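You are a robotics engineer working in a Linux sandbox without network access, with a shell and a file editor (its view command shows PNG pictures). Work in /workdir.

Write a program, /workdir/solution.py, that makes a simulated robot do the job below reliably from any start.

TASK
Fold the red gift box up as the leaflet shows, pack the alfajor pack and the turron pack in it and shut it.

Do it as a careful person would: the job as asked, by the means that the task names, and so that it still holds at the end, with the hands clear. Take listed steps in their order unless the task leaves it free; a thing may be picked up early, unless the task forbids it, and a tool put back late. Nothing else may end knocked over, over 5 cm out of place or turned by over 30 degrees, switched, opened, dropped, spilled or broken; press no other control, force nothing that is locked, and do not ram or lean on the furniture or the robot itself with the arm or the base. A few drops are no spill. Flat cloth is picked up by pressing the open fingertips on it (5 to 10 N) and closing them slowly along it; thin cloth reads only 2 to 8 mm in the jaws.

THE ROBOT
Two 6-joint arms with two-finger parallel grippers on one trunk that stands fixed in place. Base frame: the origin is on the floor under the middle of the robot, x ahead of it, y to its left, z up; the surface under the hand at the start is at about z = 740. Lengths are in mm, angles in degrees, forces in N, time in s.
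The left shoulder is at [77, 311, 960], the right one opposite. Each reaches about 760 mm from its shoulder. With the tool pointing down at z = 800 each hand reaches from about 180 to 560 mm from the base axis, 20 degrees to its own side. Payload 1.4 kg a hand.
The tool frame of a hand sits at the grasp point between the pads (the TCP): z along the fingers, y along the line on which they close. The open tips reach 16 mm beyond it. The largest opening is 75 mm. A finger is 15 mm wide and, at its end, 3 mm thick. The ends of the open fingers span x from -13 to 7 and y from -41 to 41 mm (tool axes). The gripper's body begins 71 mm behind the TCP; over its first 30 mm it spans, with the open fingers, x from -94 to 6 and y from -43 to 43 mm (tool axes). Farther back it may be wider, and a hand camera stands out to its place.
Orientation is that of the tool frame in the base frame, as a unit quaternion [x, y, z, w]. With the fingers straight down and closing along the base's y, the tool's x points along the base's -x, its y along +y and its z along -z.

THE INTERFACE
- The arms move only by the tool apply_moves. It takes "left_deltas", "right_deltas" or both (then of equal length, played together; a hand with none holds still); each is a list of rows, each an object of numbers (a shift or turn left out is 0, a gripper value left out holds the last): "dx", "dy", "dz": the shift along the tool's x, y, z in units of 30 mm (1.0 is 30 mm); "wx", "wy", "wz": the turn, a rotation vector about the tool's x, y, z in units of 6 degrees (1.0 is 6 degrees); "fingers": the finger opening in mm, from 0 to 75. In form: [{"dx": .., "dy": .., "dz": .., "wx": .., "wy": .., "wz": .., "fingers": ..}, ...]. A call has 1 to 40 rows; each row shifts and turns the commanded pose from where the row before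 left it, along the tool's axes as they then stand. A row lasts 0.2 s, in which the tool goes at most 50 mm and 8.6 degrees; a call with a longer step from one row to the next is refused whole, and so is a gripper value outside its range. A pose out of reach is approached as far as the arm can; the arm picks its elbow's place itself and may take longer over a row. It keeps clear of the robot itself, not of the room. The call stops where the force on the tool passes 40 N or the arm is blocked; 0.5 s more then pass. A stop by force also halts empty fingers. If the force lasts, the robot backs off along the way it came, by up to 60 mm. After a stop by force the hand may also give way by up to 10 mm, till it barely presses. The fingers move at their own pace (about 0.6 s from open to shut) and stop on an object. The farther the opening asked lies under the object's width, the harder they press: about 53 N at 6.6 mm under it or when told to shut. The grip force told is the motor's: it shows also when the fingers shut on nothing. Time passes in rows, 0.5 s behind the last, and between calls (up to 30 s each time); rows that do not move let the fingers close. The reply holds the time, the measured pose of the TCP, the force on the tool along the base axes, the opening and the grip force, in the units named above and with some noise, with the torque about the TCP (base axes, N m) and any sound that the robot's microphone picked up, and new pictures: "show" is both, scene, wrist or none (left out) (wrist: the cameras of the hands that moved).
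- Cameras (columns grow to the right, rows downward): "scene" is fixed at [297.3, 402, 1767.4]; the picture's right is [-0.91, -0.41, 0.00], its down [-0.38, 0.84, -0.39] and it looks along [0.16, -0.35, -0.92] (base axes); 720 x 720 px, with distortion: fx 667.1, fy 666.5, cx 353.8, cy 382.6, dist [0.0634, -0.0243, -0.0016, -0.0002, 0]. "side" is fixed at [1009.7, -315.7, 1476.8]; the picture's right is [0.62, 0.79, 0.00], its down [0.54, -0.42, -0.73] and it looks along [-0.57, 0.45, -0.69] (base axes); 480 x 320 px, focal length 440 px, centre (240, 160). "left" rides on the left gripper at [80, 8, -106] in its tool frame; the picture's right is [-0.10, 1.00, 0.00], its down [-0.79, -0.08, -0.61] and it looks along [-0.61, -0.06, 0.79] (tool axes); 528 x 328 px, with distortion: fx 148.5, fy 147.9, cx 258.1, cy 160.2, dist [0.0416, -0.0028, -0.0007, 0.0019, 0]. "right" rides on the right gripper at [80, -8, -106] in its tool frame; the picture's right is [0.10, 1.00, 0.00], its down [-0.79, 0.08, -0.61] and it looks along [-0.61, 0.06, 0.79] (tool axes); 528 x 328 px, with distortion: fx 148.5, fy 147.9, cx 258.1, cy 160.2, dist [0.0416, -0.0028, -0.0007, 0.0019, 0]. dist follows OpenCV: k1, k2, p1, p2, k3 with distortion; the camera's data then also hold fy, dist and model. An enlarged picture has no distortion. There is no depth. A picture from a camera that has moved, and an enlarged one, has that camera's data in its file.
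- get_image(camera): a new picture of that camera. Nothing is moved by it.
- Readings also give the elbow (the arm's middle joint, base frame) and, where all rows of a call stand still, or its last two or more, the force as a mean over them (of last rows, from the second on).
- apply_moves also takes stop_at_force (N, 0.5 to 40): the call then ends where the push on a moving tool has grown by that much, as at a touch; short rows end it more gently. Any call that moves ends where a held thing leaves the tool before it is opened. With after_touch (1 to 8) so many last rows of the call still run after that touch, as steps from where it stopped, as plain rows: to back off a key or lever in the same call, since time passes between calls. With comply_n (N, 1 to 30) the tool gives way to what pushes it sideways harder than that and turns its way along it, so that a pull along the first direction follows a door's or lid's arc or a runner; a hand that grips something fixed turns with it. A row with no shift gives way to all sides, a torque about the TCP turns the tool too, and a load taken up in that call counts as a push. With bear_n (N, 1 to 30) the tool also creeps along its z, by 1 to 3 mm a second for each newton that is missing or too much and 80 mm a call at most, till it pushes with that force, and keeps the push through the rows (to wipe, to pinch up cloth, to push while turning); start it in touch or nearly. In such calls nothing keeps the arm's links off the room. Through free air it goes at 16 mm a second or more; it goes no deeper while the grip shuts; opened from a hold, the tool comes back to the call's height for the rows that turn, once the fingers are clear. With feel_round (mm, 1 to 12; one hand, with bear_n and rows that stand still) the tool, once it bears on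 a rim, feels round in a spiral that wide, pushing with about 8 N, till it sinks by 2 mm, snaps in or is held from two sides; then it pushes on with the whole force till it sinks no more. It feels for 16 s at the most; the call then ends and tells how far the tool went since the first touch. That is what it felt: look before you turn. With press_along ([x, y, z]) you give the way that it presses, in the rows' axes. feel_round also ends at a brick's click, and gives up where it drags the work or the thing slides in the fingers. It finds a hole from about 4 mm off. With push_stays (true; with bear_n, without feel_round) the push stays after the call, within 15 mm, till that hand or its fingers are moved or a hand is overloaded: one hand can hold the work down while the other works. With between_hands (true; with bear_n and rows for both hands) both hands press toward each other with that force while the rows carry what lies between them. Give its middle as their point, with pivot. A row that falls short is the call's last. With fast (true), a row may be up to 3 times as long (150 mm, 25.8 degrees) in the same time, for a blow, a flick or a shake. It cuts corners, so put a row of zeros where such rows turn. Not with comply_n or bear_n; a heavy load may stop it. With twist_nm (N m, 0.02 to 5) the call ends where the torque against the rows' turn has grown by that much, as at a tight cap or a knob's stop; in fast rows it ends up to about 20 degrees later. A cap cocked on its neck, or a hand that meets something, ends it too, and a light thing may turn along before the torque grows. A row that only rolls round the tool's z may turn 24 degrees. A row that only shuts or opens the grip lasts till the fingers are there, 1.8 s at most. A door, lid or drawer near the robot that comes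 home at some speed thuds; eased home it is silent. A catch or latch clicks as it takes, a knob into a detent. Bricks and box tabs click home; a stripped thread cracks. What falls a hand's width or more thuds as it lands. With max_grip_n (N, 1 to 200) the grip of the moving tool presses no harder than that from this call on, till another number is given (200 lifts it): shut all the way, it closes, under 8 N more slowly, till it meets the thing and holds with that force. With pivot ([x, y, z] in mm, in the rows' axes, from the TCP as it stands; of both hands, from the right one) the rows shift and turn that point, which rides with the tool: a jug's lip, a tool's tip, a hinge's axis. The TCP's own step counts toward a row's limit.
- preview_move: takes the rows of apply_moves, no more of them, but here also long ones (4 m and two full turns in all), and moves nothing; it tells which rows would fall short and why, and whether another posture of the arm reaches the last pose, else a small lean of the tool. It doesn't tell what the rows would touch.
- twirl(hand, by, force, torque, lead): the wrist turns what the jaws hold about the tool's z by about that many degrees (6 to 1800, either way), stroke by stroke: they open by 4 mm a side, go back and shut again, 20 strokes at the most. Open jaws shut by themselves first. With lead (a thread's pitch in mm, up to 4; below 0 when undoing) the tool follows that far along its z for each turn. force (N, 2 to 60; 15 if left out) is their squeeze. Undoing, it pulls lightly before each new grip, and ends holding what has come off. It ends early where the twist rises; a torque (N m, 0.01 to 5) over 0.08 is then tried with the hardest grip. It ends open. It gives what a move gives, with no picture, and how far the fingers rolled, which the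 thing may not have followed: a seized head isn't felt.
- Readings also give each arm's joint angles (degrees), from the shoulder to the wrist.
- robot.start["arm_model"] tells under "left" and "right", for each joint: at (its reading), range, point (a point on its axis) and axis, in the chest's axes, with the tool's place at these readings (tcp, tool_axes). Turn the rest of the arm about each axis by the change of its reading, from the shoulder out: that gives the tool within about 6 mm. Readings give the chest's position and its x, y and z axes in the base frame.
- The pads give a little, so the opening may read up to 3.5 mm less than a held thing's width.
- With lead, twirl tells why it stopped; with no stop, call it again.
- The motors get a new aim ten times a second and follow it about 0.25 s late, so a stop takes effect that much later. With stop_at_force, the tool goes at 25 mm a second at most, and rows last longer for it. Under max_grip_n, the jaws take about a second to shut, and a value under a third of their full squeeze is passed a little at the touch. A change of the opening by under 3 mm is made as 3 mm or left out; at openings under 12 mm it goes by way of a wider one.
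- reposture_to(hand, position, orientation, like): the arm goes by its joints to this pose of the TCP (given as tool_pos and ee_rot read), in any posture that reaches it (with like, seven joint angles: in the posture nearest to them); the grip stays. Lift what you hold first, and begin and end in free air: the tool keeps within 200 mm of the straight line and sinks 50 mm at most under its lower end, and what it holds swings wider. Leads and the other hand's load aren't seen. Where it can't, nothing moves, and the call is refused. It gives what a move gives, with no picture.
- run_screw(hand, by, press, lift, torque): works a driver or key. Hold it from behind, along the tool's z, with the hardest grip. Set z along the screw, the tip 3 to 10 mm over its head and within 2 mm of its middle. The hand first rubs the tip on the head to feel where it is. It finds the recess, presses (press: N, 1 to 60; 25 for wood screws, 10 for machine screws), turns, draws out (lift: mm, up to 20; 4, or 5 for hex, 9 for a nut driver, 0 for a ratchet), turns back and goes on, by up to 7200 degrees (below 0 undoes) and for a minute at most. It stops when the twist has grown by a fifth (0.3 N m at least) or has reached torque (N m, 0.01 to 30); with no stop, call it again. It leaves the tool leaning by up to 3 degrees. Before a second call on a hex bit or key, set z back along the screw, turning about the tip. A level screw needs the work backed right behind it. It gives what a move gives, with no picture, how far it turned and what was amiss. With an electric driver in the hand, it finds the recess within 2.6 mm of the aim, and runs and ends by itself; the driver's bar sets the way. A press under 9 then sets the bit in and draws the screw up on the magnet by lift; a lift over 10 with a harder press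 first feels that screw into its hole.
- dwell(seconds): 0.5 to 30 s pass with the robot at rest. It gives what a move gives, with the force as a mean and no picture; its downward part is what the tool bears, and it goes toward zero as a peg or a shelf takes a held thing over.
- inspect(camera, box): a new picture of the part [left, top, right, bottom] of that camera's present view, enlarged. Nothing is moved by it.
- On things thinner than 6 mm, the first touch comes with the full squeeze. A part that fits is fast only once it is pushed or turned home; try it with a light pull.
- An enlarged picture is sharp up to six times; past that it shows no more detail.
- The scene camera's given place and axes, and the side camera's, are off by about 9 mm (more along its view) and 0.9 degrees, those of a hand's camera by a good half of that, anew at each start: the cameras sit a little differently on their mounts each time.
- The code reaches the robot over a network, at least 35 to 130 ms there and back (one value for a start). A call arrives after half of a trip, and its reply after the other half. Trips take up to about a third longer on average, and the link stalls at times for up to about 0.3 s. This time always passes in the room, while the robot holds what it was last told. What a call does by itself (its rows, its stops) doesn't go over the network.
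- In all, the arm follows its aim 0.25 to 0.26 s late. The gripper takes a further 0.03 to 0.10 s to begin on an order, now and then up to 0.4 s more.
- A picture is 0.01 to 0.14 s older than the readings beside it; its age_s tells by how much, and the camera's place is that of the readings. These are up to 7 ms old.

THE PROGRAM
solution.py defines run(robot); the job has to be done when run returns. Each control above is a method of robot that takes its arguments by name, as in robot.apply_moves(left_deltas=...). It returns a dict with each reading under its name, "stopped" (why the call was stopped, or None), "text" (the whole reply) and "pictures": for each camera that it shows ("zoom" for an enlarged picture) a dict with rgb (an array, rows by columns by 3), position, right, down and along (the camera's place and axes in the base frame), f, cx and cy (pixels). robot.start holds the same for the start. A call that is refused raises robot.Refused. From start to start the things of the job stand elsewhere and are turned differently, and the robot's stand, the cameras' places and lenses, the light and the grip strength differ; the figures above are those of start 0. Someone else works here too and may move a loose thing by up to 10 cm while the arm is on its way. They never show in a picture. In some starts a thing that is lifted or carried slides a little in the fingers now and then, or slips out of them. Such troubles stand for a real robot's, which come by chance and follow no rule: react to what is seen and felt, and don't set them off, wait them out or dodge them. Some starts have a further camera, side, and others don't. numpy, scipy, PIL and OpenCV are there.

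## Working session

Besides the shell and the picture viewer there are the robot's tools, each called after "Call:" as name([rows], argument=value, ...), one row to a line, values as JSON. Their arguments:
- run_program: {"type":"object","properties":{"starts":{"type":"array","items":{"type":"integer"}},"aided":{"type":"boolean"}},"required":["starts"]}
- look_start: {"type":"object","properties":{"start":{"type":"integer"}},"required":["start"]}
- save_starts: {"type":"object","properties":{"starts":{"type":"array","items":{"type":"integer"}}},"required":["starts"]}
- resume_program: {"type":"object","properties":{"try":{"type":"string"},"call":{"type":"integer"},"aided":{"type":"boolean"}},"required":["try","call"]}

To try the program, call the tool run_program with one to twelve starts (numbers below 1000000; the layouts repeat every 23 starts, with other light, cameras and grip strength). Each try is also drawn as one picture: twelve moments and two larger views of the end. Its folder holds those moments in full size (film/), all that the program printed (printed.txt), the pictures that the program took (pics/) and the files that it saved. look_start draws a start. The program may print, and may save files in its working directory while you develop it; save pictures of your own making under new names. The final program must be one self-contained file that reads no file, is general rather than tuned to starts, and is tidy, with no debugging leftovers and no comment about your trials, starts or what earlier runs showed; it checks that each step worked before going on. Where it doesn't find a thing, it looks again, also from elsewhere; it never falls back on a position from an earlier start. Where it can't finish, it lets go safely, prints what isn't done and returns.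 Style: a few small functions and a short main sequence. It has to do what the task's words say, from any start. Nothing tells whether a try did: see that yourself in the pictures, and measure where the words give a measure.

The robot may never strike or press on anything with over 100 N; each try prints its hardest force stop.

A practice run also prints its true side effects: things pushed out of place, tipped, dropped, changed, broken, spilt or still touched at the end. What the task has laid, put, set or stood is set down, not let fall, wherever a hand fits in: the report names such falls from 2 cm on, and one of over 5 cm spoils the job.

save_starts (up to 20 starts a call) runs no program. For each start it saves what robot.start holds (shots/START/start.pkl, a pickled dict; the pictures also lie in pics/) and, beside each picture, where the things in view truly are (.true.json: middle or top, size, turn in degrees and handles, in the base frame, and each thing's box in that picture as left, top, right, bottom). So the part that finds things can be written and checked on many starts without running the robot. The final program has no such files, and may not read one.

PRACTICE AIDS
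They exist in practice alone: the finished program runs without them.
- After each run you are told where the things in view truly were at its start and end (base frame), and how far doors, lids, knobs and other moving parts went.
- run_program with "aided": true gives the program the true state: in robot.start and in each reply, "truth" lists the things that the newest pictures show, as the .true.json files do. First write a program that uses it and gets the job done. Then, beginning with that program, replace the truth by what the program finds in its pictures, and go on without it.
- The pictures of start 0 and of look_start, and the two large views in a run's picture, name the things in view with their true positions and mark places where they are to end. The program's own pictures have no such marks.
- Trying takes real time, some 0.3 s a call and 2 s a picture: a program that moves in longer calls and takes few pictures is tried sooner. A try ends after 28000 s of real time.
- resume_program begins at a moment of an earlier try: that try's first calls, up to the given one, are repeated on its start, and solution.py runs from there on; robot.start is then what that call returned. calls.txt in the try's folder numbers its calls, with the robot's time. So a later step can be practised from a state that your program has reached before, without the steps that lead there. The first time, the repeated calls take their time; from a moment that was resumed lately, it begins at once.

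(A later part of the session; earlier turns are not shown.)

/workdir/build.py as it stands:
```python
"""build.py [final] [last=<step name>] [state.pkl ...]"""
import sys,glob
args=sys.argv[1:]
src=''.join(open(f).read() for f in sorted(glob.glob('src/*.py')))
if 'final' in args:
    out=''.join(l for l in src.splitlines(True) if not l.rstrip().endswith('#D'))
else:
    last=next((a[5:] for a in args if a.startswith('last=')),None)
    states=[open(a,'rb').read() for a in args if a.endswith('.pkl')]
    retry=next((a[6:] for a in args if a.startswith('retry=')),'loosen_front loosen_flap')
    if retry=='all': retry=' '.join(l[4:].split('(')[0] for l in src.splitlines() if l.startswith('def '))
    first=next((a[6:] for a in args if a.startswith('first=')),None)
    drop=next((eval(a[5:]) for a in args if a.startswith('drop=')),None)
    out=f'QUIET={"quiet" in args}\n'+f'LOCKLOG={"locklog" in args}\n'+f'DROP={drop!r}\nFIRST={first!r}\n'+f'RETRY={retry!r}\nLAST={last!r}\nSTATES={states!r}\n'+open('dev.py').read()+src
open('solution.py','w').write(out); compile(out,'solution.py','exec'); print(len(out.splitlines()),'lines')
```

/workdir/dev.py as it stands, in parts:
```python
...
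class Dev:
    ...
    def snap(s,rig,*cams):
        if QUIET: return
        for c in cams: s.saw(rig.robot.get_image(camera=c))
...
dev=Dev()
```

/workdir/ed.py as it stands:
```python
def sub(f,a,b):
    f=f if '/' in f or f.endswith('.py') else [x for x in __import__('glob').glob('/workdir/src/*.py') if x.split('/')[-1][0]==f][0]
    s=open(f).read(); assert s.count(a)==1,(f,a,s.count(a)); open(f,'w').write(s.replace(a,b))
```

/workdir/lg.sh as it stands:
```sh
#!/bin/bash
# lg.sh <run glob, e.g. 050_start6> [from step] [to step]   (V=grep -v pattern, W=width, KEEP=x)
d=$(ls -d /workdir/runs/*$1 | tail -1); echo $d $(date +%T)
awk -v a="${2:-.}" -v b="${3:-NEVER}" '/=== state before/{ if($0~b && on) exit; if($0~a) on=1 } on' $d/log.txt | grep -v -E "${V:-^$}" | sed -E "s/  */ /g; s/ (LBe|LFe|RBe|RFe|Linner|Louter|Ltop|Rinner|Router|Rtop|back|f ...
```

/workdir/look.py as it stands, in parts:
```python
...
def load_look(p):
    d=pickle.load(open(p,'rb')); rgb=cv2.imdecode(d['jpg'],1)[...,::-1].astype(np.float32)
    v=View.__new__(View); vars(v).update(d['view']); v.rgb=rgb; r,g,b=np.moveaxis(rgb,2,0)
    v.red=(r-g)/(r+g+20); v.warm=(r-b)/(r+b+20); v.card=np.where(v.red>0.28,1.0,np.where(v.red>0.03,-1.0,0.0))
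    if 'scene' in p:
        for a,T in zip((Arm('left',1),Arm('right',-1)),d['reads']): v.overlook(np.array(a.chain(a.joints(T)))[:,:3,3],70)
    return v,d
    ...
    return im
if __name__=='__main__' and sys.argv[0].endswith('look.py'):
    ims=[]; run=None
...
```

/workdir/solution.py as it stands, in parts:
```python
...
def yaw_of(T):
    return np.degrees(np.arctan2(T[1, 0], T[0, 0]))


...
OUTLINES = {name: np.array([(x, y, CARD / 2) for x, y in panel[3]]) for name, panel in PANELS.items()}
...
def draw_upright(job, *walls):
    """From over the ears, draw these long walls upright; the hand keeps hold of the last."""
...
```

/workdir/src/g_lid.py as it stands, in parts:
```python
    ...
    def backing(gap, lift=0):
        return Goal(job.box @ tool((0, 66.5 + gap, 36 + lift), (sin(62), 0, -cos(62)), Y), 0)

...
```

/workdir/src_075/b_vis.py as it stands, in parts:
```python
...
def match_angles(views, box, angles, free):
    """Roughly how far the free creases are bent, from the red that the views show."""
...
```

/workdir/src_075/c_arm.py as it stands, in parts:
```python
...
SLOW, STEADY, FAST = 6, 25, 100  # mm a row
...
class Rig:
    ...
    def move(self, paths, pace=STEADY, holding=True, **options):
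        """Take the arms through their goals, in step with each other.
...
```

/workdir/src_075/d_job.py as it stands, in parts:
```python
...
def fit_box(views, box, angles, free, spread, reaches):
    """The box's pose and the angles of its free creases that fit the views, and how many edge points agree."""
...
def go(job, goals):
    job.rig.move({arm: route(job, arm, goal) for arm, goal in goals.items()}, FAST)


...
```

Call:
resume_program(try="075_start218", call=375, aided=true)

```text
start 218: the program ran to its end; ended at 659 s after 4 calls; force stops 0; side effects: none; picture: runs/077_start218/film.png
truly, at the start (base frame, mm): red gift box middle [354.0, 145.0, 741.0], turned -111.0 degrees; alfajor pack middle [429.0, -187.0, 758.0], turned 105.0 degrees; red gift box inside top [358.0, 143.0, 743.0], turned -111.0 degrees; turron pack middle [342.0, -210.0, 758.0], turned 105.0 degrees; red gift box right front ear middle [228.0, 69.0, 741.0], turned to -0.0 degrees (shut 90.0, open 0.0); red gift box right outer wall middle [308.0, 27.0, 741.0], turned to -0.0 degrees (shut 90.0, open 0.0); red gift box front wall middle [269.0, 178.0, 741.0], turned to 0.0 degrees (shut 90.0, open 0.0); red gift box right wall top middle [295.0, -6.0, 741.0], turned to 0.0 degrees (shut 90.0, open 0.0); red gift box right inner wall middle [282.0, -39.0, 741.0], turned to 0.0 degrees (shut 90.0, open 0.0); red gift box right back ear middle [396.0, 4.0, 741.0], turned to 0.0 degrees (shut 90.0, open 0.0); red gift box back wall middle [439.0, 111.0, 741.0], turned to -0.0 degrees (shut 90.0, open 0.0); red gift box left front ear middle [312.0, 286.0, 741.0], turned to -0.0 degrees (shut 90.0, open 0.0); red gift box left outer wall middle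 [400.0, 262.0, 741.0], turned to -0.0 degrees (shut 90.0, open 0.0); red gift box right lid wing middle [485.0, -20.0, 741.0], turned to 0.0 degrees (shut 90.0, open 0.0); red gift box left wall top middle [413.0, 296.0, 741.0], turned to 0.0 degrees (shut 90.0, open 0.0); red gift box left back ear middle [480.0, 220.0, 741.0], turned to 0.0 degrees (shut 90.0, open 0.0)
truly, at the end (base frame, mm): red gift box middle [414.0, 72.0, 741.0], turned -90.0 degrees; alfajor pack middle [418.0, 101.0, 753.0], turned 1.0 degrees; turron pack middle [419.0, 40.0, 753.0], turned 1.0 degrees; red gift box back wall middle [473.0, 73.0, 774.0], turned to 91.2 degrees (shut 90.0, open 0.0); red gift box lid middle [438.0, 72.0, 853.0], turned to 34.5 degrees (shut 90.0, open 0.0); red gift box left inner wall middle [413.0, 159.0, 776.0], turned to 98.6 degrees (shut 90.0, open 0.0); red gift box left outer wall middle [413.0, 166.0, 774.0], turned to 89.6 degrees (shut 90.0, open 0.0); red gift box left wall top middle [413.0, 162.0, 807.0], turned to 80.7 degrees (shut 90.0, open 0.0); red gift box left lid wing middle [418.0, 155.0, 840.0], turned to 87.1 degrees (shut 90.0, open 0.0); red gift box right lid wing middle [419.0, -11.0, 840.0], turned to 87.1 degrees (shut 90.0, open 0.0); red gift box right inner wall middle [415.0, -14.0, 776.0], turned to 98.2 degrees (shut 90.0, open 0.0); red gift box right wall top middle [415.0, -18.0, 807.0], turned to 81.1 degrees (shut 90.0, open 0.0); red gift box right outer wall middle [415.0, -21.0, 774.0], turned to 89.6 degrees (shut 90.0, open 0.0); red gift box front wall middle [355.0, 72.0, 774.0], turned to 89.5 degrees (shut 90.0, open 0.0); sweets board middle [385.0, -198.0, 744.0], turned 105.0 degrees; red gift box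 tuck flap middle [376.0, 72.0, 901.0], turned to 51.9 degrees (shut 90.0, open 0.0)
truly, parts that move: red gift box right front ear turns from 90 (shut) to 0 (open) degrees: -0 at the start, -0 to -0 on the way, -0 at the end; red gift box right outer wall turns from 90 (shut) to 0 (open) degrees: -0 at the start, -0 to 89.6 on the way, 89.6 at the end; red gift box front wall turns from 90 (shut) to 0 (open) degrees: 0 at the start, 0 to 89.5 on the way, 89.5 at the end; red gift box right wall top turns from 90 (shut) to 0 (open) degrees: 0 at the start, 0 to 81.1 on the way, 81.1 at the end; red gift box right inner wall turns from 90 (shut) to 0 (open) degrees: 0 at the start, 0 to 98.2 on the way, 98.2 at the end; red gift box right back ear turns from 90 (shut) to 0 (open) degrees: 0 at the start, 0 to 0 on the way, 0 at the end; red gift box back wall turns from 90 (shut) to 0 (open) degrees: -0 at the start, -0 to 91.2 on the way, 91.2 at the end; red gift box left front ear turns from 90 (shut) to 0 (open) degrees: -0 at the start, -0 to -0 on the way, -0 at the end
```

```bash
cd /workdir && W=150 ./lg.sh 077_start218 | head -30
```

```text
/workdir/runs/077_start218 08:47:49
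[375 0s] === state before shut_lid call 375
[376 657s] L tip [534. 70.8 823.3] off [-2.6 2.2 -2.7] F [-1.9 0.8 0.3] w 0.0 g 36
[376 657s] [-6.8 84.1 32.3 56.1 63.3 -14.2] 2.305797796962203
[376 657s] [-7.1 75.4 50.4 46.3 63.2 -14.7] 20.433956640744007
[376 657s] [-7.2 70.7 60.3 40.7 63.2 -15.1] 24.79058641936355
[376 657s] [[-2.4 10.2 5.8 -0.1 -0.2 0.5 0. ]
 [-2.1 10.3 5.8 -0.1 -0.2 0.5 0. ]
 [-1.7 10.3 5.8 -0.1 -0.2 0.5 0. ]
 [-1.4 10.3 5.8 -0.1 -0.2 0.5 0. ]]
[376 657s] [[8. 0.8 0.6 -0. 0. 0. 0. ]
 [11.1 1. 0.3 -0. 0. 0. 0. ]]
[376 657s] [[7.3 0.7 0.4 -0. 0. 0. 0. ]
 [8.2 0.8 0.3 -0. 0. 0. 0. ]]
[377 659s] L tip [499.5 68.3 770.8] off [-1.1 -1.6 -5.2] F [-1.6 0.4 0.2] w 0.0 g 36
[378 659s] truth ([414.0, 72.0, 741.0], -90.0, 0) Linner=99 Lwing=87 Ltop=81 lid=34 Rinner=98 Rwing=87 Rtop=81
[379 659s] truth ([414.0, 72.0, 741.0], -90.0, 0) Linner=99 Lwing=87 Ltop=81 lid=34 Rinner=98 Rwing=87 Rtop=81 flap=52
[379 659s] === state before end call 379
```

```bash
cd /workdir && export OMP_NUM_THREADS=1 && cp src_075/g_lid.py src/g_lid.py; python3 - <<'E'
from ed import sub
sub('g','''    rig.move({left: [backing(30), backing(10), backing(-6)]}, 15)
''','''    rig.move({left: [backing(30), backing(10), backing(-6)]}, SLOW)
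    dev.snap(rig, "scene", "left")  #D
    return  #D
''')
E
python3 build.py retry=none runs/075_start218/state_shut_lid.pkl
cat > t40.py <<'E'
exec(open('look.py').read().split("if __name__")[0])
import time
def old(views,box,angles,free=["lid","flap"]):
    for _ in range(2): angles=match_angles(views,box,angles,free)
    return fit_box(views,box,angles,free,5,(9,5,3,2))
def new(views,box,angles,free=["lid","flap"]):
    for _ in range(2):
        box,angles,points=fit_box(views,box,match_angles(views,box,angles,free),free,5,(9,5,3,2))
    return box,angles,points
def new2(views,box,angles,free=["lid","flap"]):
    box=fit_box(views,box,angles,free,10,(14,9,5))[0]
    for _ in range(2): angles=match_angles(views,box,angles,free)
    return fit_box(views,box,angles,free,5,(9,5,3,2))
for p in sorted(glob.glob('runs/07[345]*/look_*_side.pkl')):
    v,d=load_look(p); s,_=load_look(p.replace('_side.','_sidescene.'))
    t=d['truth']; lid=t['lid']['now']; out=[]
    for f in (old,new,new2):
        b,a,n=f([v,s],d['box'],dict(d['angles'])); out.append((round(a['lid']-lid),n,round(b[0,3]-t['red gift box']['centre'][0])))
    if max(abs(o[0]) for o in out)>4: print(p[5:-9],d['step'],lid,out,flush=True)
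print('done')
E
timeout 560 python3 t40.py
```

```text
1746 lines
074_start198/look_397 shut_lid 91.1 [(37, 294, -4), (11, 283, -4), (11, 285, -4)]
074_start199/look_326 shut_lid 33.1 [(5, 195, -4), (5, 194, -4), (5, 193, -4)]
074_start199/look_338 shut_lid 91.1 [(-2, 316, -4), (10, 271, -4), (9, 268, -4)]
074_start200/look_358 shut_lid 33.6 [(5, 262, -3), (5, 271, -3), (5, 269, -3)]
074_start200/look_370 shut_lid 91.1 [(-1, 382, -2), (-1, 383, -2), (10, 322, -2)]
074_start201/look_558 shut_lid 91.1 [(-6, 313, 0), (39, 285, 0), (-6, 309, 0)]
074_start204/look_385 shut_lid 33.1 [(5, 182, -2), (5, 181, -2), (5, 187, -2)]
074_start204/look_397 shut_lid 91.1 [(-4, 355, -3), (18, 322, -3), (12, 321, -3)]
074_start206/look_342 shut_lid 91.2 [(-3, 402, 2), (8, 383, 2), (8, 382, 2)]
074_start207/look_330 shut_lid 82.4 [(8, 302, 1), (8, 301, 1), (8, 306, 1)]
075_start209/look_470 shut_lid 33.6 [(-5, 274, 0), (-5, 280, 0), (-5, 279, 0)]
075_start210/look_412 shut_lid 91.1 [(40, 296, -6), (-4, 327, -6), (38, 302, -6)]
075_start211/look_398 shut_lid 91.2 [(-7, 339, -3), (-7, 342, -3), (-7, 337, -3)]
075_start213/look_388 shut_lid 91.1 [(-3, 439, -4), (10, 364, -4), (-3, 442, -4)]
075_start215/look_352 shut_lid 91.1 [(8, 379, -2), (8, 377, -2), (-4, 434, -2)]
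075_start216/look_452 shut_lid 91.1 [(10, 431, 0), (10, 423, 0), (9, 397, 0)]
075_start217/look_387 shut_lid 82.9 [(7, 331, -3), (7, 329, -3), (7, 358, -3)]
075_start218/look_381 shut_lid 34.8 [(19, 255, 1), (3, 284, 1), (3, 284, 1)]
075_start224/look_385 shut_lid 91.1 [(-3, 372, -2), (20, 305, -3), (21, 288, -3)]
done
```

Call:
resume_program(try="075_start218", call=375, aided=true)

```text
start 218: the program ran to its end; ended at 661 s after 4 calls; force stops 0; side effects: none; picture: runs/078_start218/film.png
truly, at the start (base frame, mm): red gift box middle [354.0, 145.0, 741.0], turned -111.0 degrees; alfajor pack middle [429.0, -187.0, 758.0], turned 105.0 degrees; red gift box inside top [358.0, 143.0, 743.0], turned -111.0 degrees; turron pack middle [342.0, -210.0, 758.0], turned 105.0 degrees; red gift box right front ear middle [228.0, 69.0, 741.0], turned to -0.0 degrees (shut 90.0, open 0.0); red gift box right outer wall middle [308.0, 27.0, 741.0], turned to -0.0 degrees (shut 90.0, open 0.0); red gift box front wall middle [269.0, 178.0, 741.0], turned to 0.0 degrees (shut 90.0, open 0.0); red gift box right wall top middle [295.0, -6.0, 741.0], turned to 0.0 degrees (shut 90.0, open 0.0); red gift box right inner wall middle [282.0, -39.0, 741.0], turned to 0.0 degrees (shut 90.0, open 0.0); red gift box right back ear middle [396.0, 4.0, 741.0], turned to 0.0 degrees (shut 90.0, open 0.0); red gift box back wall middle [439.0, 111.0, 741.0], turned to -0.0 degrees (shut 90.0, open 0.0); red gift box left front ear middle [312.0, 286.0, 741.0], turned to -0.0 degrees (shut 90.0, open 0.0); red gift box left outer wall middle [400.0, 262.0, 741.0], turned to -0.0 degrees (shut 90.0, open 0.0); red gift box right lid wing middle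 [485.0, -20.0, 741.0], turned to 0.0 degrees (shut 90.0, open 0.0); red gift box left wall top middle [413.0, 296.0, 741.0], turned to 0.0 degrees (shut 90.0, open 0.0); red gift box left back ear middle [480.0, 220.0, 741.0], turned to 0.0 degrees (shut 90.0, open 0.0)
truly, at the end (base frame, mm): red gift box middle [427.0, 73.0, 741.0], turned -91.0 degrees; alfajor pack middle [431.0, 101.0, 753.0], turned 0.0 degrees; red gift box inside top [431.0, 73.0, 743.0], turned -91.0 degrees; turron pack middle [431.0, 40.0, 753.0], turned 0.0 degrees; red gift box back wall middle [486.0, 72.0, 774.0], turned to 91.2 degrees (shut 90.0, open 0.0); red gift box lid middle [451.0, 73.0, 853.0], turned to 34.9 degrees (shut 90.0, open 0.0); red gift box left inner wall middle [429.0, 160.0, 776.0], turned to 98.6 degrees (shut 90.0, open 0.0); red gift box left outer wall middle [429.0, 167.0, 774.0], turned to 89.6 degrees (shut 90.0, open 0.0); red gift box left wall top middle [429.0, 163.0, 807.0], turned to 80.7 degrees (shut 90.0, open 0.0); red gift box left lid wing middle [433.0, 156.0, 839.0], turned to 87.2 degrees (shut 90.0, open 0.0); red gift box right inner wall middle [426.0, -13.0, 776.0], turned to 98.2 degrees (shut 90.0, open 0.0); red gift box right lid wing middle [430.0, -10.0, 839.0], turned to 87.2 degrees (shut 90.0, open 0.0); red gift box right wall top middle [426.0, -17.0, 807.0], turned to 81.1 degrees (shut 90.0, open 0.0); red gift box right outer wall middle [426.0, -20.0, 774.0], turned to 89.6 degrees (shut 90.0, open 0.0); red gift box front wall middle [368.0, 74.0, 774.0], turned to 89.5 degrees (shut 90.0, open 0.0); sweets board middle [385.0, -198.0, 744.0], turned 105.0 degrees
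truly, parts that move: red gift box right front ear turns from 90 (shut) to 0 (open) degrees: -0 at the start, -0 to -0 on the way, -0 at the end; red gift box right outer wall turns from 90 (shut) to 0 (open) degrees: -0 at the start, -0 to 89.6 on the way, 89.6 at the end; red gift box front wall turns from 90 (shut) to 0 (open) degrees: 0 at the start, 0 to 89.5 on the way, 89.5 at the end; red gift box right wall top turns from 90 (shut) to 0 (open) degrees: 0 at the start, 0 to 81.1 on the way, 81.1 at the end; red gift box right inner wall turns from 90 (shut) to 0 (open) degrees: 0 at the start, 0 to 98.2 on the way, 98.2 at the end; red gift box right back ear turns from 90 (shut) to 0 (open) degrees: 0 at the start, 0 to 0 on the way, 0 at the end; red gift box back wall turns from 90 (shut) to 0 (open) degrees: -0 at the start, -0 to 91.2 on the way, 91.2 at the end; red gift box left front ear turns from 90 (shut) to 0 (open) degrees: -0 at the start, -0 to -0 on the way, -0 at the end
```

```bash
cd /workdir && export OMP_NUM_THREADS=1 && cp src_075/g_lid.py src/g_lid.py; python3 - <<'E'
from ed import sub
sub('g','''    go(job, {left: backing(30, 50)})
    rig.move({left: [backing(30), backing(10), backing(-6)]}, 15)
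''','''    go(job, {left: backing(24, 50)})
    for gap in (24, 12, -6):
        rig.move({left: [backing(gap)]}, SLOW)
''')
sub('g','''        job.angles = match_angles(views, job.box, job.angles, free)
    job.box, job.angles, points = fit_box(views, job.box, job.angles, free, 5, (9, 5, 3, 2))
''','''        job.box, job.angles, points = fit_box(views, job.box, match_angles(views, job.box, job.angles, free), free, 5, (9, 5, 3, 2))
''')
E
W=170 ./lg.sh 075_start209 close_right_side pack_alfajor | cut -c1-170 | head -130
```

```text
/workdir/runs/075_start209 08:53:15
[245 388s] === state before close_right_side call 245
[246 388s] truth ([430.0, 190.0, 742.0], -79.0, 0) back=65 front=77 LBe=74 LFe=78 RBe=78 RFe=81 flap=-2
[246 388s] scene fit [435.8 193.7] -80.6 [240, 240, 240] {'back': 64}
[247 393s] L tip [411.5 227.9 834.8] off [-1.8 -1.5 -1.5] F [-0.4 -0.9 1.6] w 20.0 g 0
[248 397s] L tip [448.4 236.1 806.6] off [5.3 1.8 3. ] F [-2.5 3.2 14.1] w 20.0 g 0
[249 398s] L tip [450.5 235.5 828.5] off [3.3 -0.7 0. ] F [-0.2 -0.3 -0.8] w 20.0 g 0
[250 401s] L tip [398.5 305.5 909.5] off [1.2 1.5 -0.5] F [1.3 -0.5 0.6] w 20.0 g 0
[251 402s] L tip [352.3 244.4 810.7] off [2.9 1.2 1.7] F [-0.3 -0.2 0.7] w 54.0 g 0
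[252 402s] truth ([431.0, 191.0, 742.0], -78.0, 0) back=79 front=77 LBe=74 LFe=78 RBe=78 RFe=81 flap=-2
[252 402s] scene fit [435.5 193.9] -80.3 [212, 213, 213] {'back': 78}
[254 404s] truth ([431.0, 191.0, 742.0], -78.0, 0) back=79 front=77 LBe=74 LFe=78 RBe=78 RFe=81 flap=-2
[254 404s] hand fit [434.2 192.2] -80.2 118 {'back': 78}
[255 407s] L tip [364.9 206.9 770.8] off [0.8 2.5 -0.6] F [0.3 -0.4 1.1] w 2.2 g 52
[256 411s] L tip [380.2 126. 857.7] off [0.8 1.7 0.4] F [-0.6 0.8 -0.6] w 2.2 g 52
[258 419s] L tip [307.2 247.4 817.6] off [2.1 0. -0.3] F [1.1 0.1 0.3] w 30.2 g 0
[259 422s] R tip [468.7 -48.1 789.6] off [0.7 -5.6 -1.8] F [-0.3 0. 1.2] w 0.0 g 36
[259 422s] L tip [425.7 260.5 823.2] off [2.1 -2.1 1.9] F [-0.3 0.2 1. ] w 0.0 g 39
[260 422s] truth ([434.0, 188.0, 741.0], -79.0, 0) back=74 front=75 LBe=74 LFe=78 Router=24
[260 422s] scene fit [439.7 191.4] -80.9 [196, 192, 188] {'back': 73, 'right outer': 21}
[262 424s] truth ([434.0, 188.0, 741.0], -79.0, 0) back=74 front=75 LBe=74 LFe=78 Router=24
[262 424s] hand fit [440.2 188.9] -81.6 150 {'back': 74, 'right outer': 21}
[262 424s] FAILED close_right_side the right side wall does not stand off the table
[263 425s] L tip [427.7 260.9 822.8] off [2.1 0.3 -0.1] F [-0.8 0.1 0.1] w 15.1 g 0
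[263 425s] R tip [468.6 -51.4 787.1] off [0.2 -3. -1.8] F [0.1 -0.5 -1.1] w 15.1 g 0
[264 426s] L tip [421.5 298.5 868.4] off [-0.6 2.7 -2.9] F [-0.2 -0.7 -1.8] w 15.1 g 0
[265 428s] L tip [231.5 482.8 963. ] off [1. -0.1 3. ] F [0.1 -0.3 -0.4] w 15.1 g 0
[266 430s] R tip [451. -101.1 815. ] off [-0.9 -1.8 -3.8] F [0.8 -1.1 -0.3] w 15.1 g 0
[267 432s] R tip [231.6 -483.8 956.9] off [1.1 -1. -3.1] F [-0.3 -0.2 -0.8] w 15.1 g 0
[268 432s] truth ([434.0, 188.0, 741.0], -79.0, 0) back=74 front=75 LBe=74 LFe=78 flap=-2
[268 432s] scene fit [439.3 191.6] -80.9 [267, 268, 267] {'back': 73, 'right outer': 22}
[269 432s] truth ([434.0, 188.0, 741.0], -79.0, 0) back=74 front=75 LBe=74 LFe=78 flap=-2
[269 432s] scene fit [439.3 191.6] -80.9 [272, 270, 272] {'back': 73, 'right outer': 22}
[270 438s] L tip [418.9 225.4 834.3] off [1.9 -1.9 -2.1] F [0. 0.7 0.2] w 20.0 g 0
[271 442s] L tip [450.2 233. 807.1] off [3.3 0.9 3.6] F [-0.6 1.4 13.5] w 20.0 g 0
[272 443s] L tip [451.5 232.7 829.4] off [2.7 -0.5 0.5] F [0.1 0.3 0.3] w 20.0 g 0
[273 446s] L tip [402.6 303.1 909.1] off [1.3 1.1 -0.9] F [-1.5 -0.7 -0.8] w 20.0 g 0
[274 447s] L tip [355.4 241.4 814.1] off [2.2 -0.1 5.1] F [0.3 0.8 0.2] w 54.0 g 0
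[275 447s] truth ([434.0, 188.0, 741.0], -79.0, 0) back=79 front=75 LBe=74 LFe=78 RBe=76 RFe=80 flap=-2
[275 447s] scene fit [438. 191.8] -81.1 [205, 208, 208] {'back': 78, 'right outer': 13}
[277 449s] truth ([434.0, 188.0, 741.0], -79.0, 0) back=79 front=75 LBe=74 LFe=78 RBe=76 RFe=80 flap=-2
[277 449s] hand fit [435.8 190.3] -80.9 130 {'back': 77, 'right outer': 10}
[278 452s] L tip [366.6 203.4 770.1] off [0.7 0. -1.3] F [1.5 0.3 -0.1] w 2.2 g 52
[279 456s] L tip [380.9 126.3 855.9] off [1.5 2.1 -1.3] F [-1.2 0.9 1. ] w 2.2 g 52
[281 464s] L tip [305.7 248.9 815.7] off [0.7 1.5 -2.2] F [0.8 0.4 0.1] w 30.2 g 0
[282 467s] R tip [467.2 -40.3 792.3] off [-0.8 2.2 0.9] F [0.4 -0.1 0. ] w 0.0 g 40
[282 467s] L tip [422.9 261. 820. ] off [-0.7 -1.6 -1.2] F [-1.5 0.4 0.7] w 0.0 g 39
[283 467s] truth ([432.0, 196.0, 741.0], -78.0, 0) back=74 front=75 LBe=74 LFe=78 Router=30
[283 467s] scene fit [437.5 199.4] -79.9 [187, 187, 183] {'back': 73, 'right outer': 28}
[285 469s] truth ([432.0, 196.0, 741.0], -78.0, 0) back=74 front=75 LBe=74 LFe=78 Router=30
[285 469s] hand fit [437.8 197.3] -80.5 109 {'back': 75, 'right outer': 32}
[286 471s] R tip [460. 4.7 776. ] off [-2. 1.3 0.8] F [-0.7 -0.7 -0.3] w 0.0 g 40
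[287 473s] L tip [434.7 217.9 745.8] off [0.2 0.9 -0.7] F [0.1 0.6 -0.2] w 0.0 g 38
[288 474s] L tip [434.3 219.1 744.4] off [-0.2 2.1 -2.1] F [-0.3 0.4 5.9] w 0.0 g 38
[289 475s] L tip [435.2 218.7 747.3] off [0.7 1.7 0.8] F [-0.5 4.5 18.7] w 0.0 g 39
[290 476s] L tip [434.6 218.2 746.2] off [0. 1.2 -0.3] F [-1.3 2.2 20.3] w 0.0 g 38
[290 476s] drop [0.1] [True, True, True]
[291 483s] R tip [472.7 129.6 807.8] off [-1.1 2.4 1.4] F [-0.3 -1.6 4.1] w 47.2 g 0
[292 485s] L tip [425. 270.1 822.7] off [-0.8 0.9 -2.7] F [0.3 0.8 -0.7] w 0.0 g 39
[293 488s] L tip [414. 235.1 833. ] off [-1.2 2.2 -3.4] F [-0.2 -0.3 -0.3] w 20.0 g 0
[294 491s] L tip [431.9 236.8 809.8] off [-0.3 1.1 6.2] F [-1.9 6.2 18.6] w 20.0 g 0
[295 495s] L tip [447.9 237.8 810.3] off [2.8 -0.1 6.8] F [-3.2 3. 17.5] w 19.7 g 0
[296 500s] R tip [474.6 125.2 761.3] off [0. 2.5 -0.2] F [-0.7 -0.8 2.3] w 33.2 g 1
[297 501s] R tip [479.1 113.4 763.5] off [2.9 0.8 2.5] F [-0.7 -1.3 1.9] w 8.6 g 44
[298 503s] R tip [476.9 113.4 761.4] off [-0.1 5.4 0.4] F [1. 1.9 0.2] w 10.3 g 6
[299 504s] R tip [477.2 113.7 761.5] off [0.1 5.7 2.5] F [-1.8 -0.6 6.6] w 10.3 g 6
[300 505s] R tip [478.2 115.4 763.5] off [1.2 7.4 6.5] F [-1.3 -0.9 14.5] w 10.3 g 6
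[301 506s] R tip [478.7 115.9 764.3] off [1.7 7.8 7.3] F [-1.6 -1.7 20. ] w 10.3 g 7
[302 507s] R tip [479.7 115.5 764.5] off [2.6 7.5 7.5] F [-1. -1.8 22. ] w 10.3 g 6
[303 508s] R tip [478.3 114.2 761.5] off [1.3 6.2 4.5] F [-5.7 -4.4 26.8] w 10.3 g 7
[304 509s] R tip [476.1 112. 756.9] off [-0.9 4. -0.1] F [-5.4 -3.8 28.2] w 10.3 g 6
[305 510s] R tip [476.5 113.7 758. ] off [-0.6 5.6 1. ] F [-3.6 0.1 31.5] w 10.0 g 5
[306 513s] R tip [476. 113.8 760.6] off [-0.2 0.8 -0.4] F [-0.9 -0.8 -0.1] w 8.4 g 44
[307 515s] R tip [476.3 113.7 761.3] off [-0.6 4.8 0.3] F [-0.1 -0.2 3.1] w 10.5 g 6
[308 516s] R tip [476.5 113.3 761.2] off [-0.4 4.4 2.2] F [-0.9 -1.3 7.3] w 10.5 g 5
[309 517s] R tip [477. 113.3 761.1] off [0.1 4.4 4.1] F [-4.5 -3.8 13.8] w 10.5 g 6
[310 518s] R tip [478.8 115.3 764.6] off [1.9 6.5 7.6] F [-1.7 -1.2 20.5] w 10.5 g 5
[311 519s] R tip [477.4 115.1 762.7] off [0.5 6.2 5.7] F [-6.3 -3.3 21.9] w 10.5 g 6
[312 520s] R tip [478. 114.2 762.9] off [1.1 5.4 5.9] F [-3. -3.1 27.5] w 10.5 g 6
[313 521s] R tip [476.2 112.9 758.1] off [-0.7 4. 1.1] F [-2.9 -1.9 28.5] w 10.3 g 5
[314 522s] R tip [474.5 111. 754.9] off [-2.4 2.1 -2.1] F [-7.4 -5.4 31.4] w 10.5 g 6
[315 526s] R tip [475.3 112.8 759.7] off [-0.7 -1. -1.3] F [-2. -3.2 1.2] w 8.6 g 44
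[316 527s] R tip [476.4 113.2 760.8] off [-0.6 5.1 -0.2] F [0.3 1.3 0.4] w 10.0 g 6
[317 531s] L tip [427.5 233.7 810.6] off [-4.7 -2.4 7. ] F [-2.3 1.8 16.2] w 20.2 g 0
[318 533s] !! stopped in row 2 (right hand): the held thing left the tool; the commanded pose is now the measured one
[318 533s] R tip [476.9 112.8 761. ] off [-0.1 4.8 2. ] F [0.4 -0.1 1.2] w 9.7 g 3
[319 534s] R tip [477.1 113. 760.6] off [0.1 4.9 1.6] F [-1.5 0.9 4. ] w 9.7 g 3
[320 535s] R tip [478.8 115.3 764.2] off [1.8 7.2 7.2] F [-1.1 2.3 12.8] w 9.7 g 3
[321 536s] R tip [478.3 114.3 762.7] off [1.3 6.3 5.7] F [-5.3 -2.2 17.9] w 10.0 g 5
[322 537s] R tip [479.7 115.4 765.1] off [2.7 7.4 8.1] F [-2.3 -0.3 23.3] w 10.0 g 5
[323 538s] R tip [477.9 113.9 761.8] off [0.8 5.8 4.8] F [-6. -2.1 26.1] w 10.0 g 5
[324 539s] R tip [476.8 111.7 757.1] off [-0.2 3.6 0.1] F [-3.9 -1.8 28.5] w 10.0 g 5
[325 540s] R tip [476.9 113.2 758. ] off [-0.1 5.1 1. ] F [-4.4 -0.3 32.9] w 10.0 g 4
[326 544s] R tip [477.2 113.8 761.3] off [1. 0.8 0.3] F [0.8 1.1 0.9] w 8.4 g 45
[327 545s] R tip [475.3 109. 760.4] off [-1.6 0.3 -0.6] F [-0.2 -0.2 0.1] w 9.7 g 2
[328 548s] L tip [422.1 233.3 809.5] off [-9.9 -3.4 6. ] F [-4.4 3.7 20. ] w 20.5 g 2
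[329 553s] L tip [451.4 240. 808.3] off [6.5 1.2 4.8] F [-0.7 2.9 17.3] w 20.0 g 1
[330 554s] R tip [476.2 108.8 760. ] off [-0.7 0.1 1. ] F [-1.5 0.7 6.7] w 9.5 g 1
[331 555s] !! heard: click, click
[331 555s] R tip [477. 109.7 760.6] off [0.1 1. 3.6] F [-3.1 -1.4 14.5] w 9.7 g 2
[332 557s] R tip [476.1 111.5 837.7] off [-0. -2.1 -2.3] F [-0.2 1.2 -0.3] w 29.7 g 0
[333 558s] L tip [450. 240.2 828.5] off [0.5 0.3 -0.7] F [1.6 0.6 -0.3] w 20.0 g 0
[334 561s] L tip [400.8 307.9 907.3] off [1.7 -0.5 -2.7] F [1. 0.6 0.8] w 20.0 g 0
[335 564s] R tip [230.6 -476.5 966. ] off [0.1 6.4 6. ] F [-0.6 1.2 0.5] w 29.7 g 0
[335 564s] === state before close_left_side call 335
[336 566s] L tip [370.1 213.5 826.3] off [-3.9 1.6 -1.2] F [1.4 0. 0.8] w 54.0 g 0
[337 566s] truth ([436.0, 193.0, 741.0], -80.0, 0) LBe=74 LFe=78 Rinner=97 Rtop=83 flap=-2
[337 566s] scene fit [441.7 196.6] -81.3 [110, 110, 92] {}
[339 568s] truth ([436.0, 193.0, 741.0], -80.0, 0) LBe=74 LFe=78 Rinner=97 Rtop=83 flap=-2
[339 568s] hand fit [442.9 195.8] -81.1 107 {}
[340 570s] L tip [380. 209.8 772. ] off [-0.3 -0.5 -0.5] F [0.3 -0.4 -1.4] w 2.2 g 52
[341 576s] L tip [370.3 148.8 819.8] off [2.3 1.2 3.7] F [0.7 1.9 3.2] w 2.2 g 52
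[343 584s] L tip [334.2 79.6 842.2] off [1.7 -1.9 1.7] F [0.1 0.6 0.8] w 30.0 g 0
[344 587s] L tip [407.1 303.1 791.2] off [1.6 -3. -0.5] F [0.6 0. 0.6] w 0.0 g 40
[344 587s] R tip [428.6 -27.5 829.4] off [-2.5 -3.6 -0.6] F [-1.6 -0.9 0.4] w 39.7 g 0
[345 587s] truth ([436.0, 64.0, 741.0], -83.0, 0) Louter=29 Rinner=97 Rtop=83
[345 587s] scene fit [443.4 65.9] -85.0 [125, 125, 156] {'left outer': -20}
[347 589s] truth ([436.0, 64.0, 741.0], -83.0, 0) Louter=29 Rinner=97 Rtop=83
[349 590s] truth ([436.0, 64.0, 741.0], -83.0, 0) Louter=29 Rinner=97 Rtop=83
[349 590s] hand fit [445.6 66.4] -84.8 184 {'left outer': 29}
[350 593s] L tip [417.8 260. 777.2] off [-2.3 -0. 1.7] F [0. 0.6 1.5] w 0.0 g 40
[350 593s] R tip [442.4 -26. 784.5] off [0.6 -1.9 0.5] F [-3.6 -1.4 16.3] w 8.9 g 52
[351 600s] L tip [460.2 144. 805.1] off [-2.6 0.8 -1.4] F [0.6 0.3 1.3] w 47.2 g 0
[352 604s] L tip [463.8 144.7 761.9] off [1.5 -3.2 0.5] F [0.8 -1.4 1.1] w 33.2 g 1
[353 606s] L tip [465.3 155.2 763.5] off [3.9 -2.8 2.5] F [-1.3 -1. 0. ] w 8.4 g 52
[354 607s] L tip [465. 156. 764.] off [3.8 -3.9 3. ] F [0.7 -0.8 -0.3] w 10.3 g 6
[355 608s] L tip [465.4 156.2 763.1] off [4.2 -3.7 4.1] F [-2.3 0.1 7. ] w 10.3 g 6
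[356 609s] L tip [466.8 156.2 763.6] off [5.6 -3.6 6.6] F [-1.9 0.1 11.6] w 10.0 g 6
[357 610s] L tip [467. 156.3 763.7] off [5.8 -3.6 6.7] F [-7.2 1.4 20.6] w 10.3 g 6
[358 611s] L tip [468.2 156.3 764.9] off [6.9 -3.6 7.9] F [-5.3 2.6 25.3] w 10.0 g 6
```

```bash
cd /workdir && export OMP_NUM_THREADS=1 && cat build.py && python3 build.py final && grep -n "dev\b\|#D" solution.py; python3 -m pyflakes solution.py 2>&1 | head; cat > unused.py <<'E'
import ast,collections
src=open('solution.py').read(); t=ast.parse(src)
loads=collections.Counter(n.id for n in ast.walk(t) if isinstance(n,ast.Name) and isinstance(n.ctx,ast.Load))
attrs=collections.Counter(n.attr for n in ast.walk(t) if isinstance(n,ast.Attribute) and isinstance(n.ctx,ast.Load))
for n in ast.walk(t):
    if isinstance(n,ast.FunctionDef):
        if not loads[n.name] and not attrs[n.name]: print('unused fn',n.name)
        l={m.id for m in ast.walk(n) if isinstance(m,ast.Name) and isinstance(m.ctx,ast.Load)}
        for m in ast.walk(n):
            if isinstance(m,ast.Name) and isinstance(m.ctx,ast.Store) and m.id not in l and m.id!='_': print('unused var',n.name,m.id)
        for a in n.args.args:
            if a.arg not in l and a.arg!='self': print('unused arg',n.name,a.arg)
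    if isinstance(n,(ast.Import,ast.ImportFrom)):
        for a in n.names:
            if not loads[a.asname or a.name]: print('unused import',a.name)
for n in t.body:
    if isinstance(n,ast.Assign):
        for m in ast.walk(n):
            if isinstance(m,ast.Name) and isinstance(m.ctx,ast.Store) and not loads[m.id]: print('unused global',m.id)
print(max(map(len,src.split('\n'))), len(src.split('\n')))
E
python3 unused.py
```

```text
"""build.py [final] [last=<step name>] [state.pkl ...]"""
import sys,glob
args=sys.argv[1:]
src=''.join(open(f).read() for f in sorted(glob.glob('src/*.py')))
if 'final' in args:
    out=''.join(l for l in src.splitlines(True) if not l.rstrip().endswith('#D'))
else:
    last=next((a[5:] for a in args if a.startswith('last=')),None)
    states=[open(a,'rb').read() for a in args if a.endswith('.pkl')]
    retry=next((a[6:] for a in args if a.startswith('retry=')),'loosen_front loosen_flap')
    if retry=='all': retry=' '.join(l[4:].split('(')[0] for l in src.splitlines() if l.startswith('def '))
    first=next((a[6:] for a in args if a.startswith('first=')),None)
    drop=next((eval(a[5:]) for a in args if a.startswith('drop=')),None)
    out=f'QUIET={"quiet" in args}\n'+f'LOCKLOG={"locklog" in args}\n'+f'DROP={drop!r}\nFIRST={first!r}\n'+f'RETRY={retry!r}\nLAST={last!r}\nSTATES={states!r}\n'+open('dev.py').read()+src
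open('solution.py','w').write(out); compile(out,'solution.py','exec'); print(len(out.splitlines()),'lines')
1613 lines
python3.13: No module named pyflakes
unused var side_look points
unused fn __init__
unused fn __init__
unused fn __init__
unused fn __init__
unused global BLANK
157 1614
```

```bash
cd /workdir && export OMP_NUM_THREADS=1 && python3 - <<'E'
from ed import sub
sub('g','job.box, job.angles, points = fit_box(views, job.box, match','job.box, job.angles, _ = fit_box(views, job.box, match')
sub('g','round(yaw_of(job.box), 1), points, {k','round(yaw_of(job.box), 1), {k')
sub('a','BLANK = np.concatenate(list(OUTLINES.values()))\n','')
sub('e','''    The ears of these walls may jam under the top, so they are drawn upright once more if need be.
''','''    The ears of these walls may jam under the top, so on later goes one or both of the walls are drawn upright again.
''')
sub('e','for again in (0, 0, 1, 2, 1, 2):','for redrawn in (0, 0, 1, 2, 1, 2):')
sub('e','draw_upright(job, *walls[:again])','draw_upright(job, *walls[:redrawn])')
E
python3 build.py final && python3 unused.py && cp solution.py final_079.py && cp -r src src_079
```

```text
1612 lines
unused fn __init__
unused fn __init__
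unused fn __init__
unused fn __init__
157 1613
```

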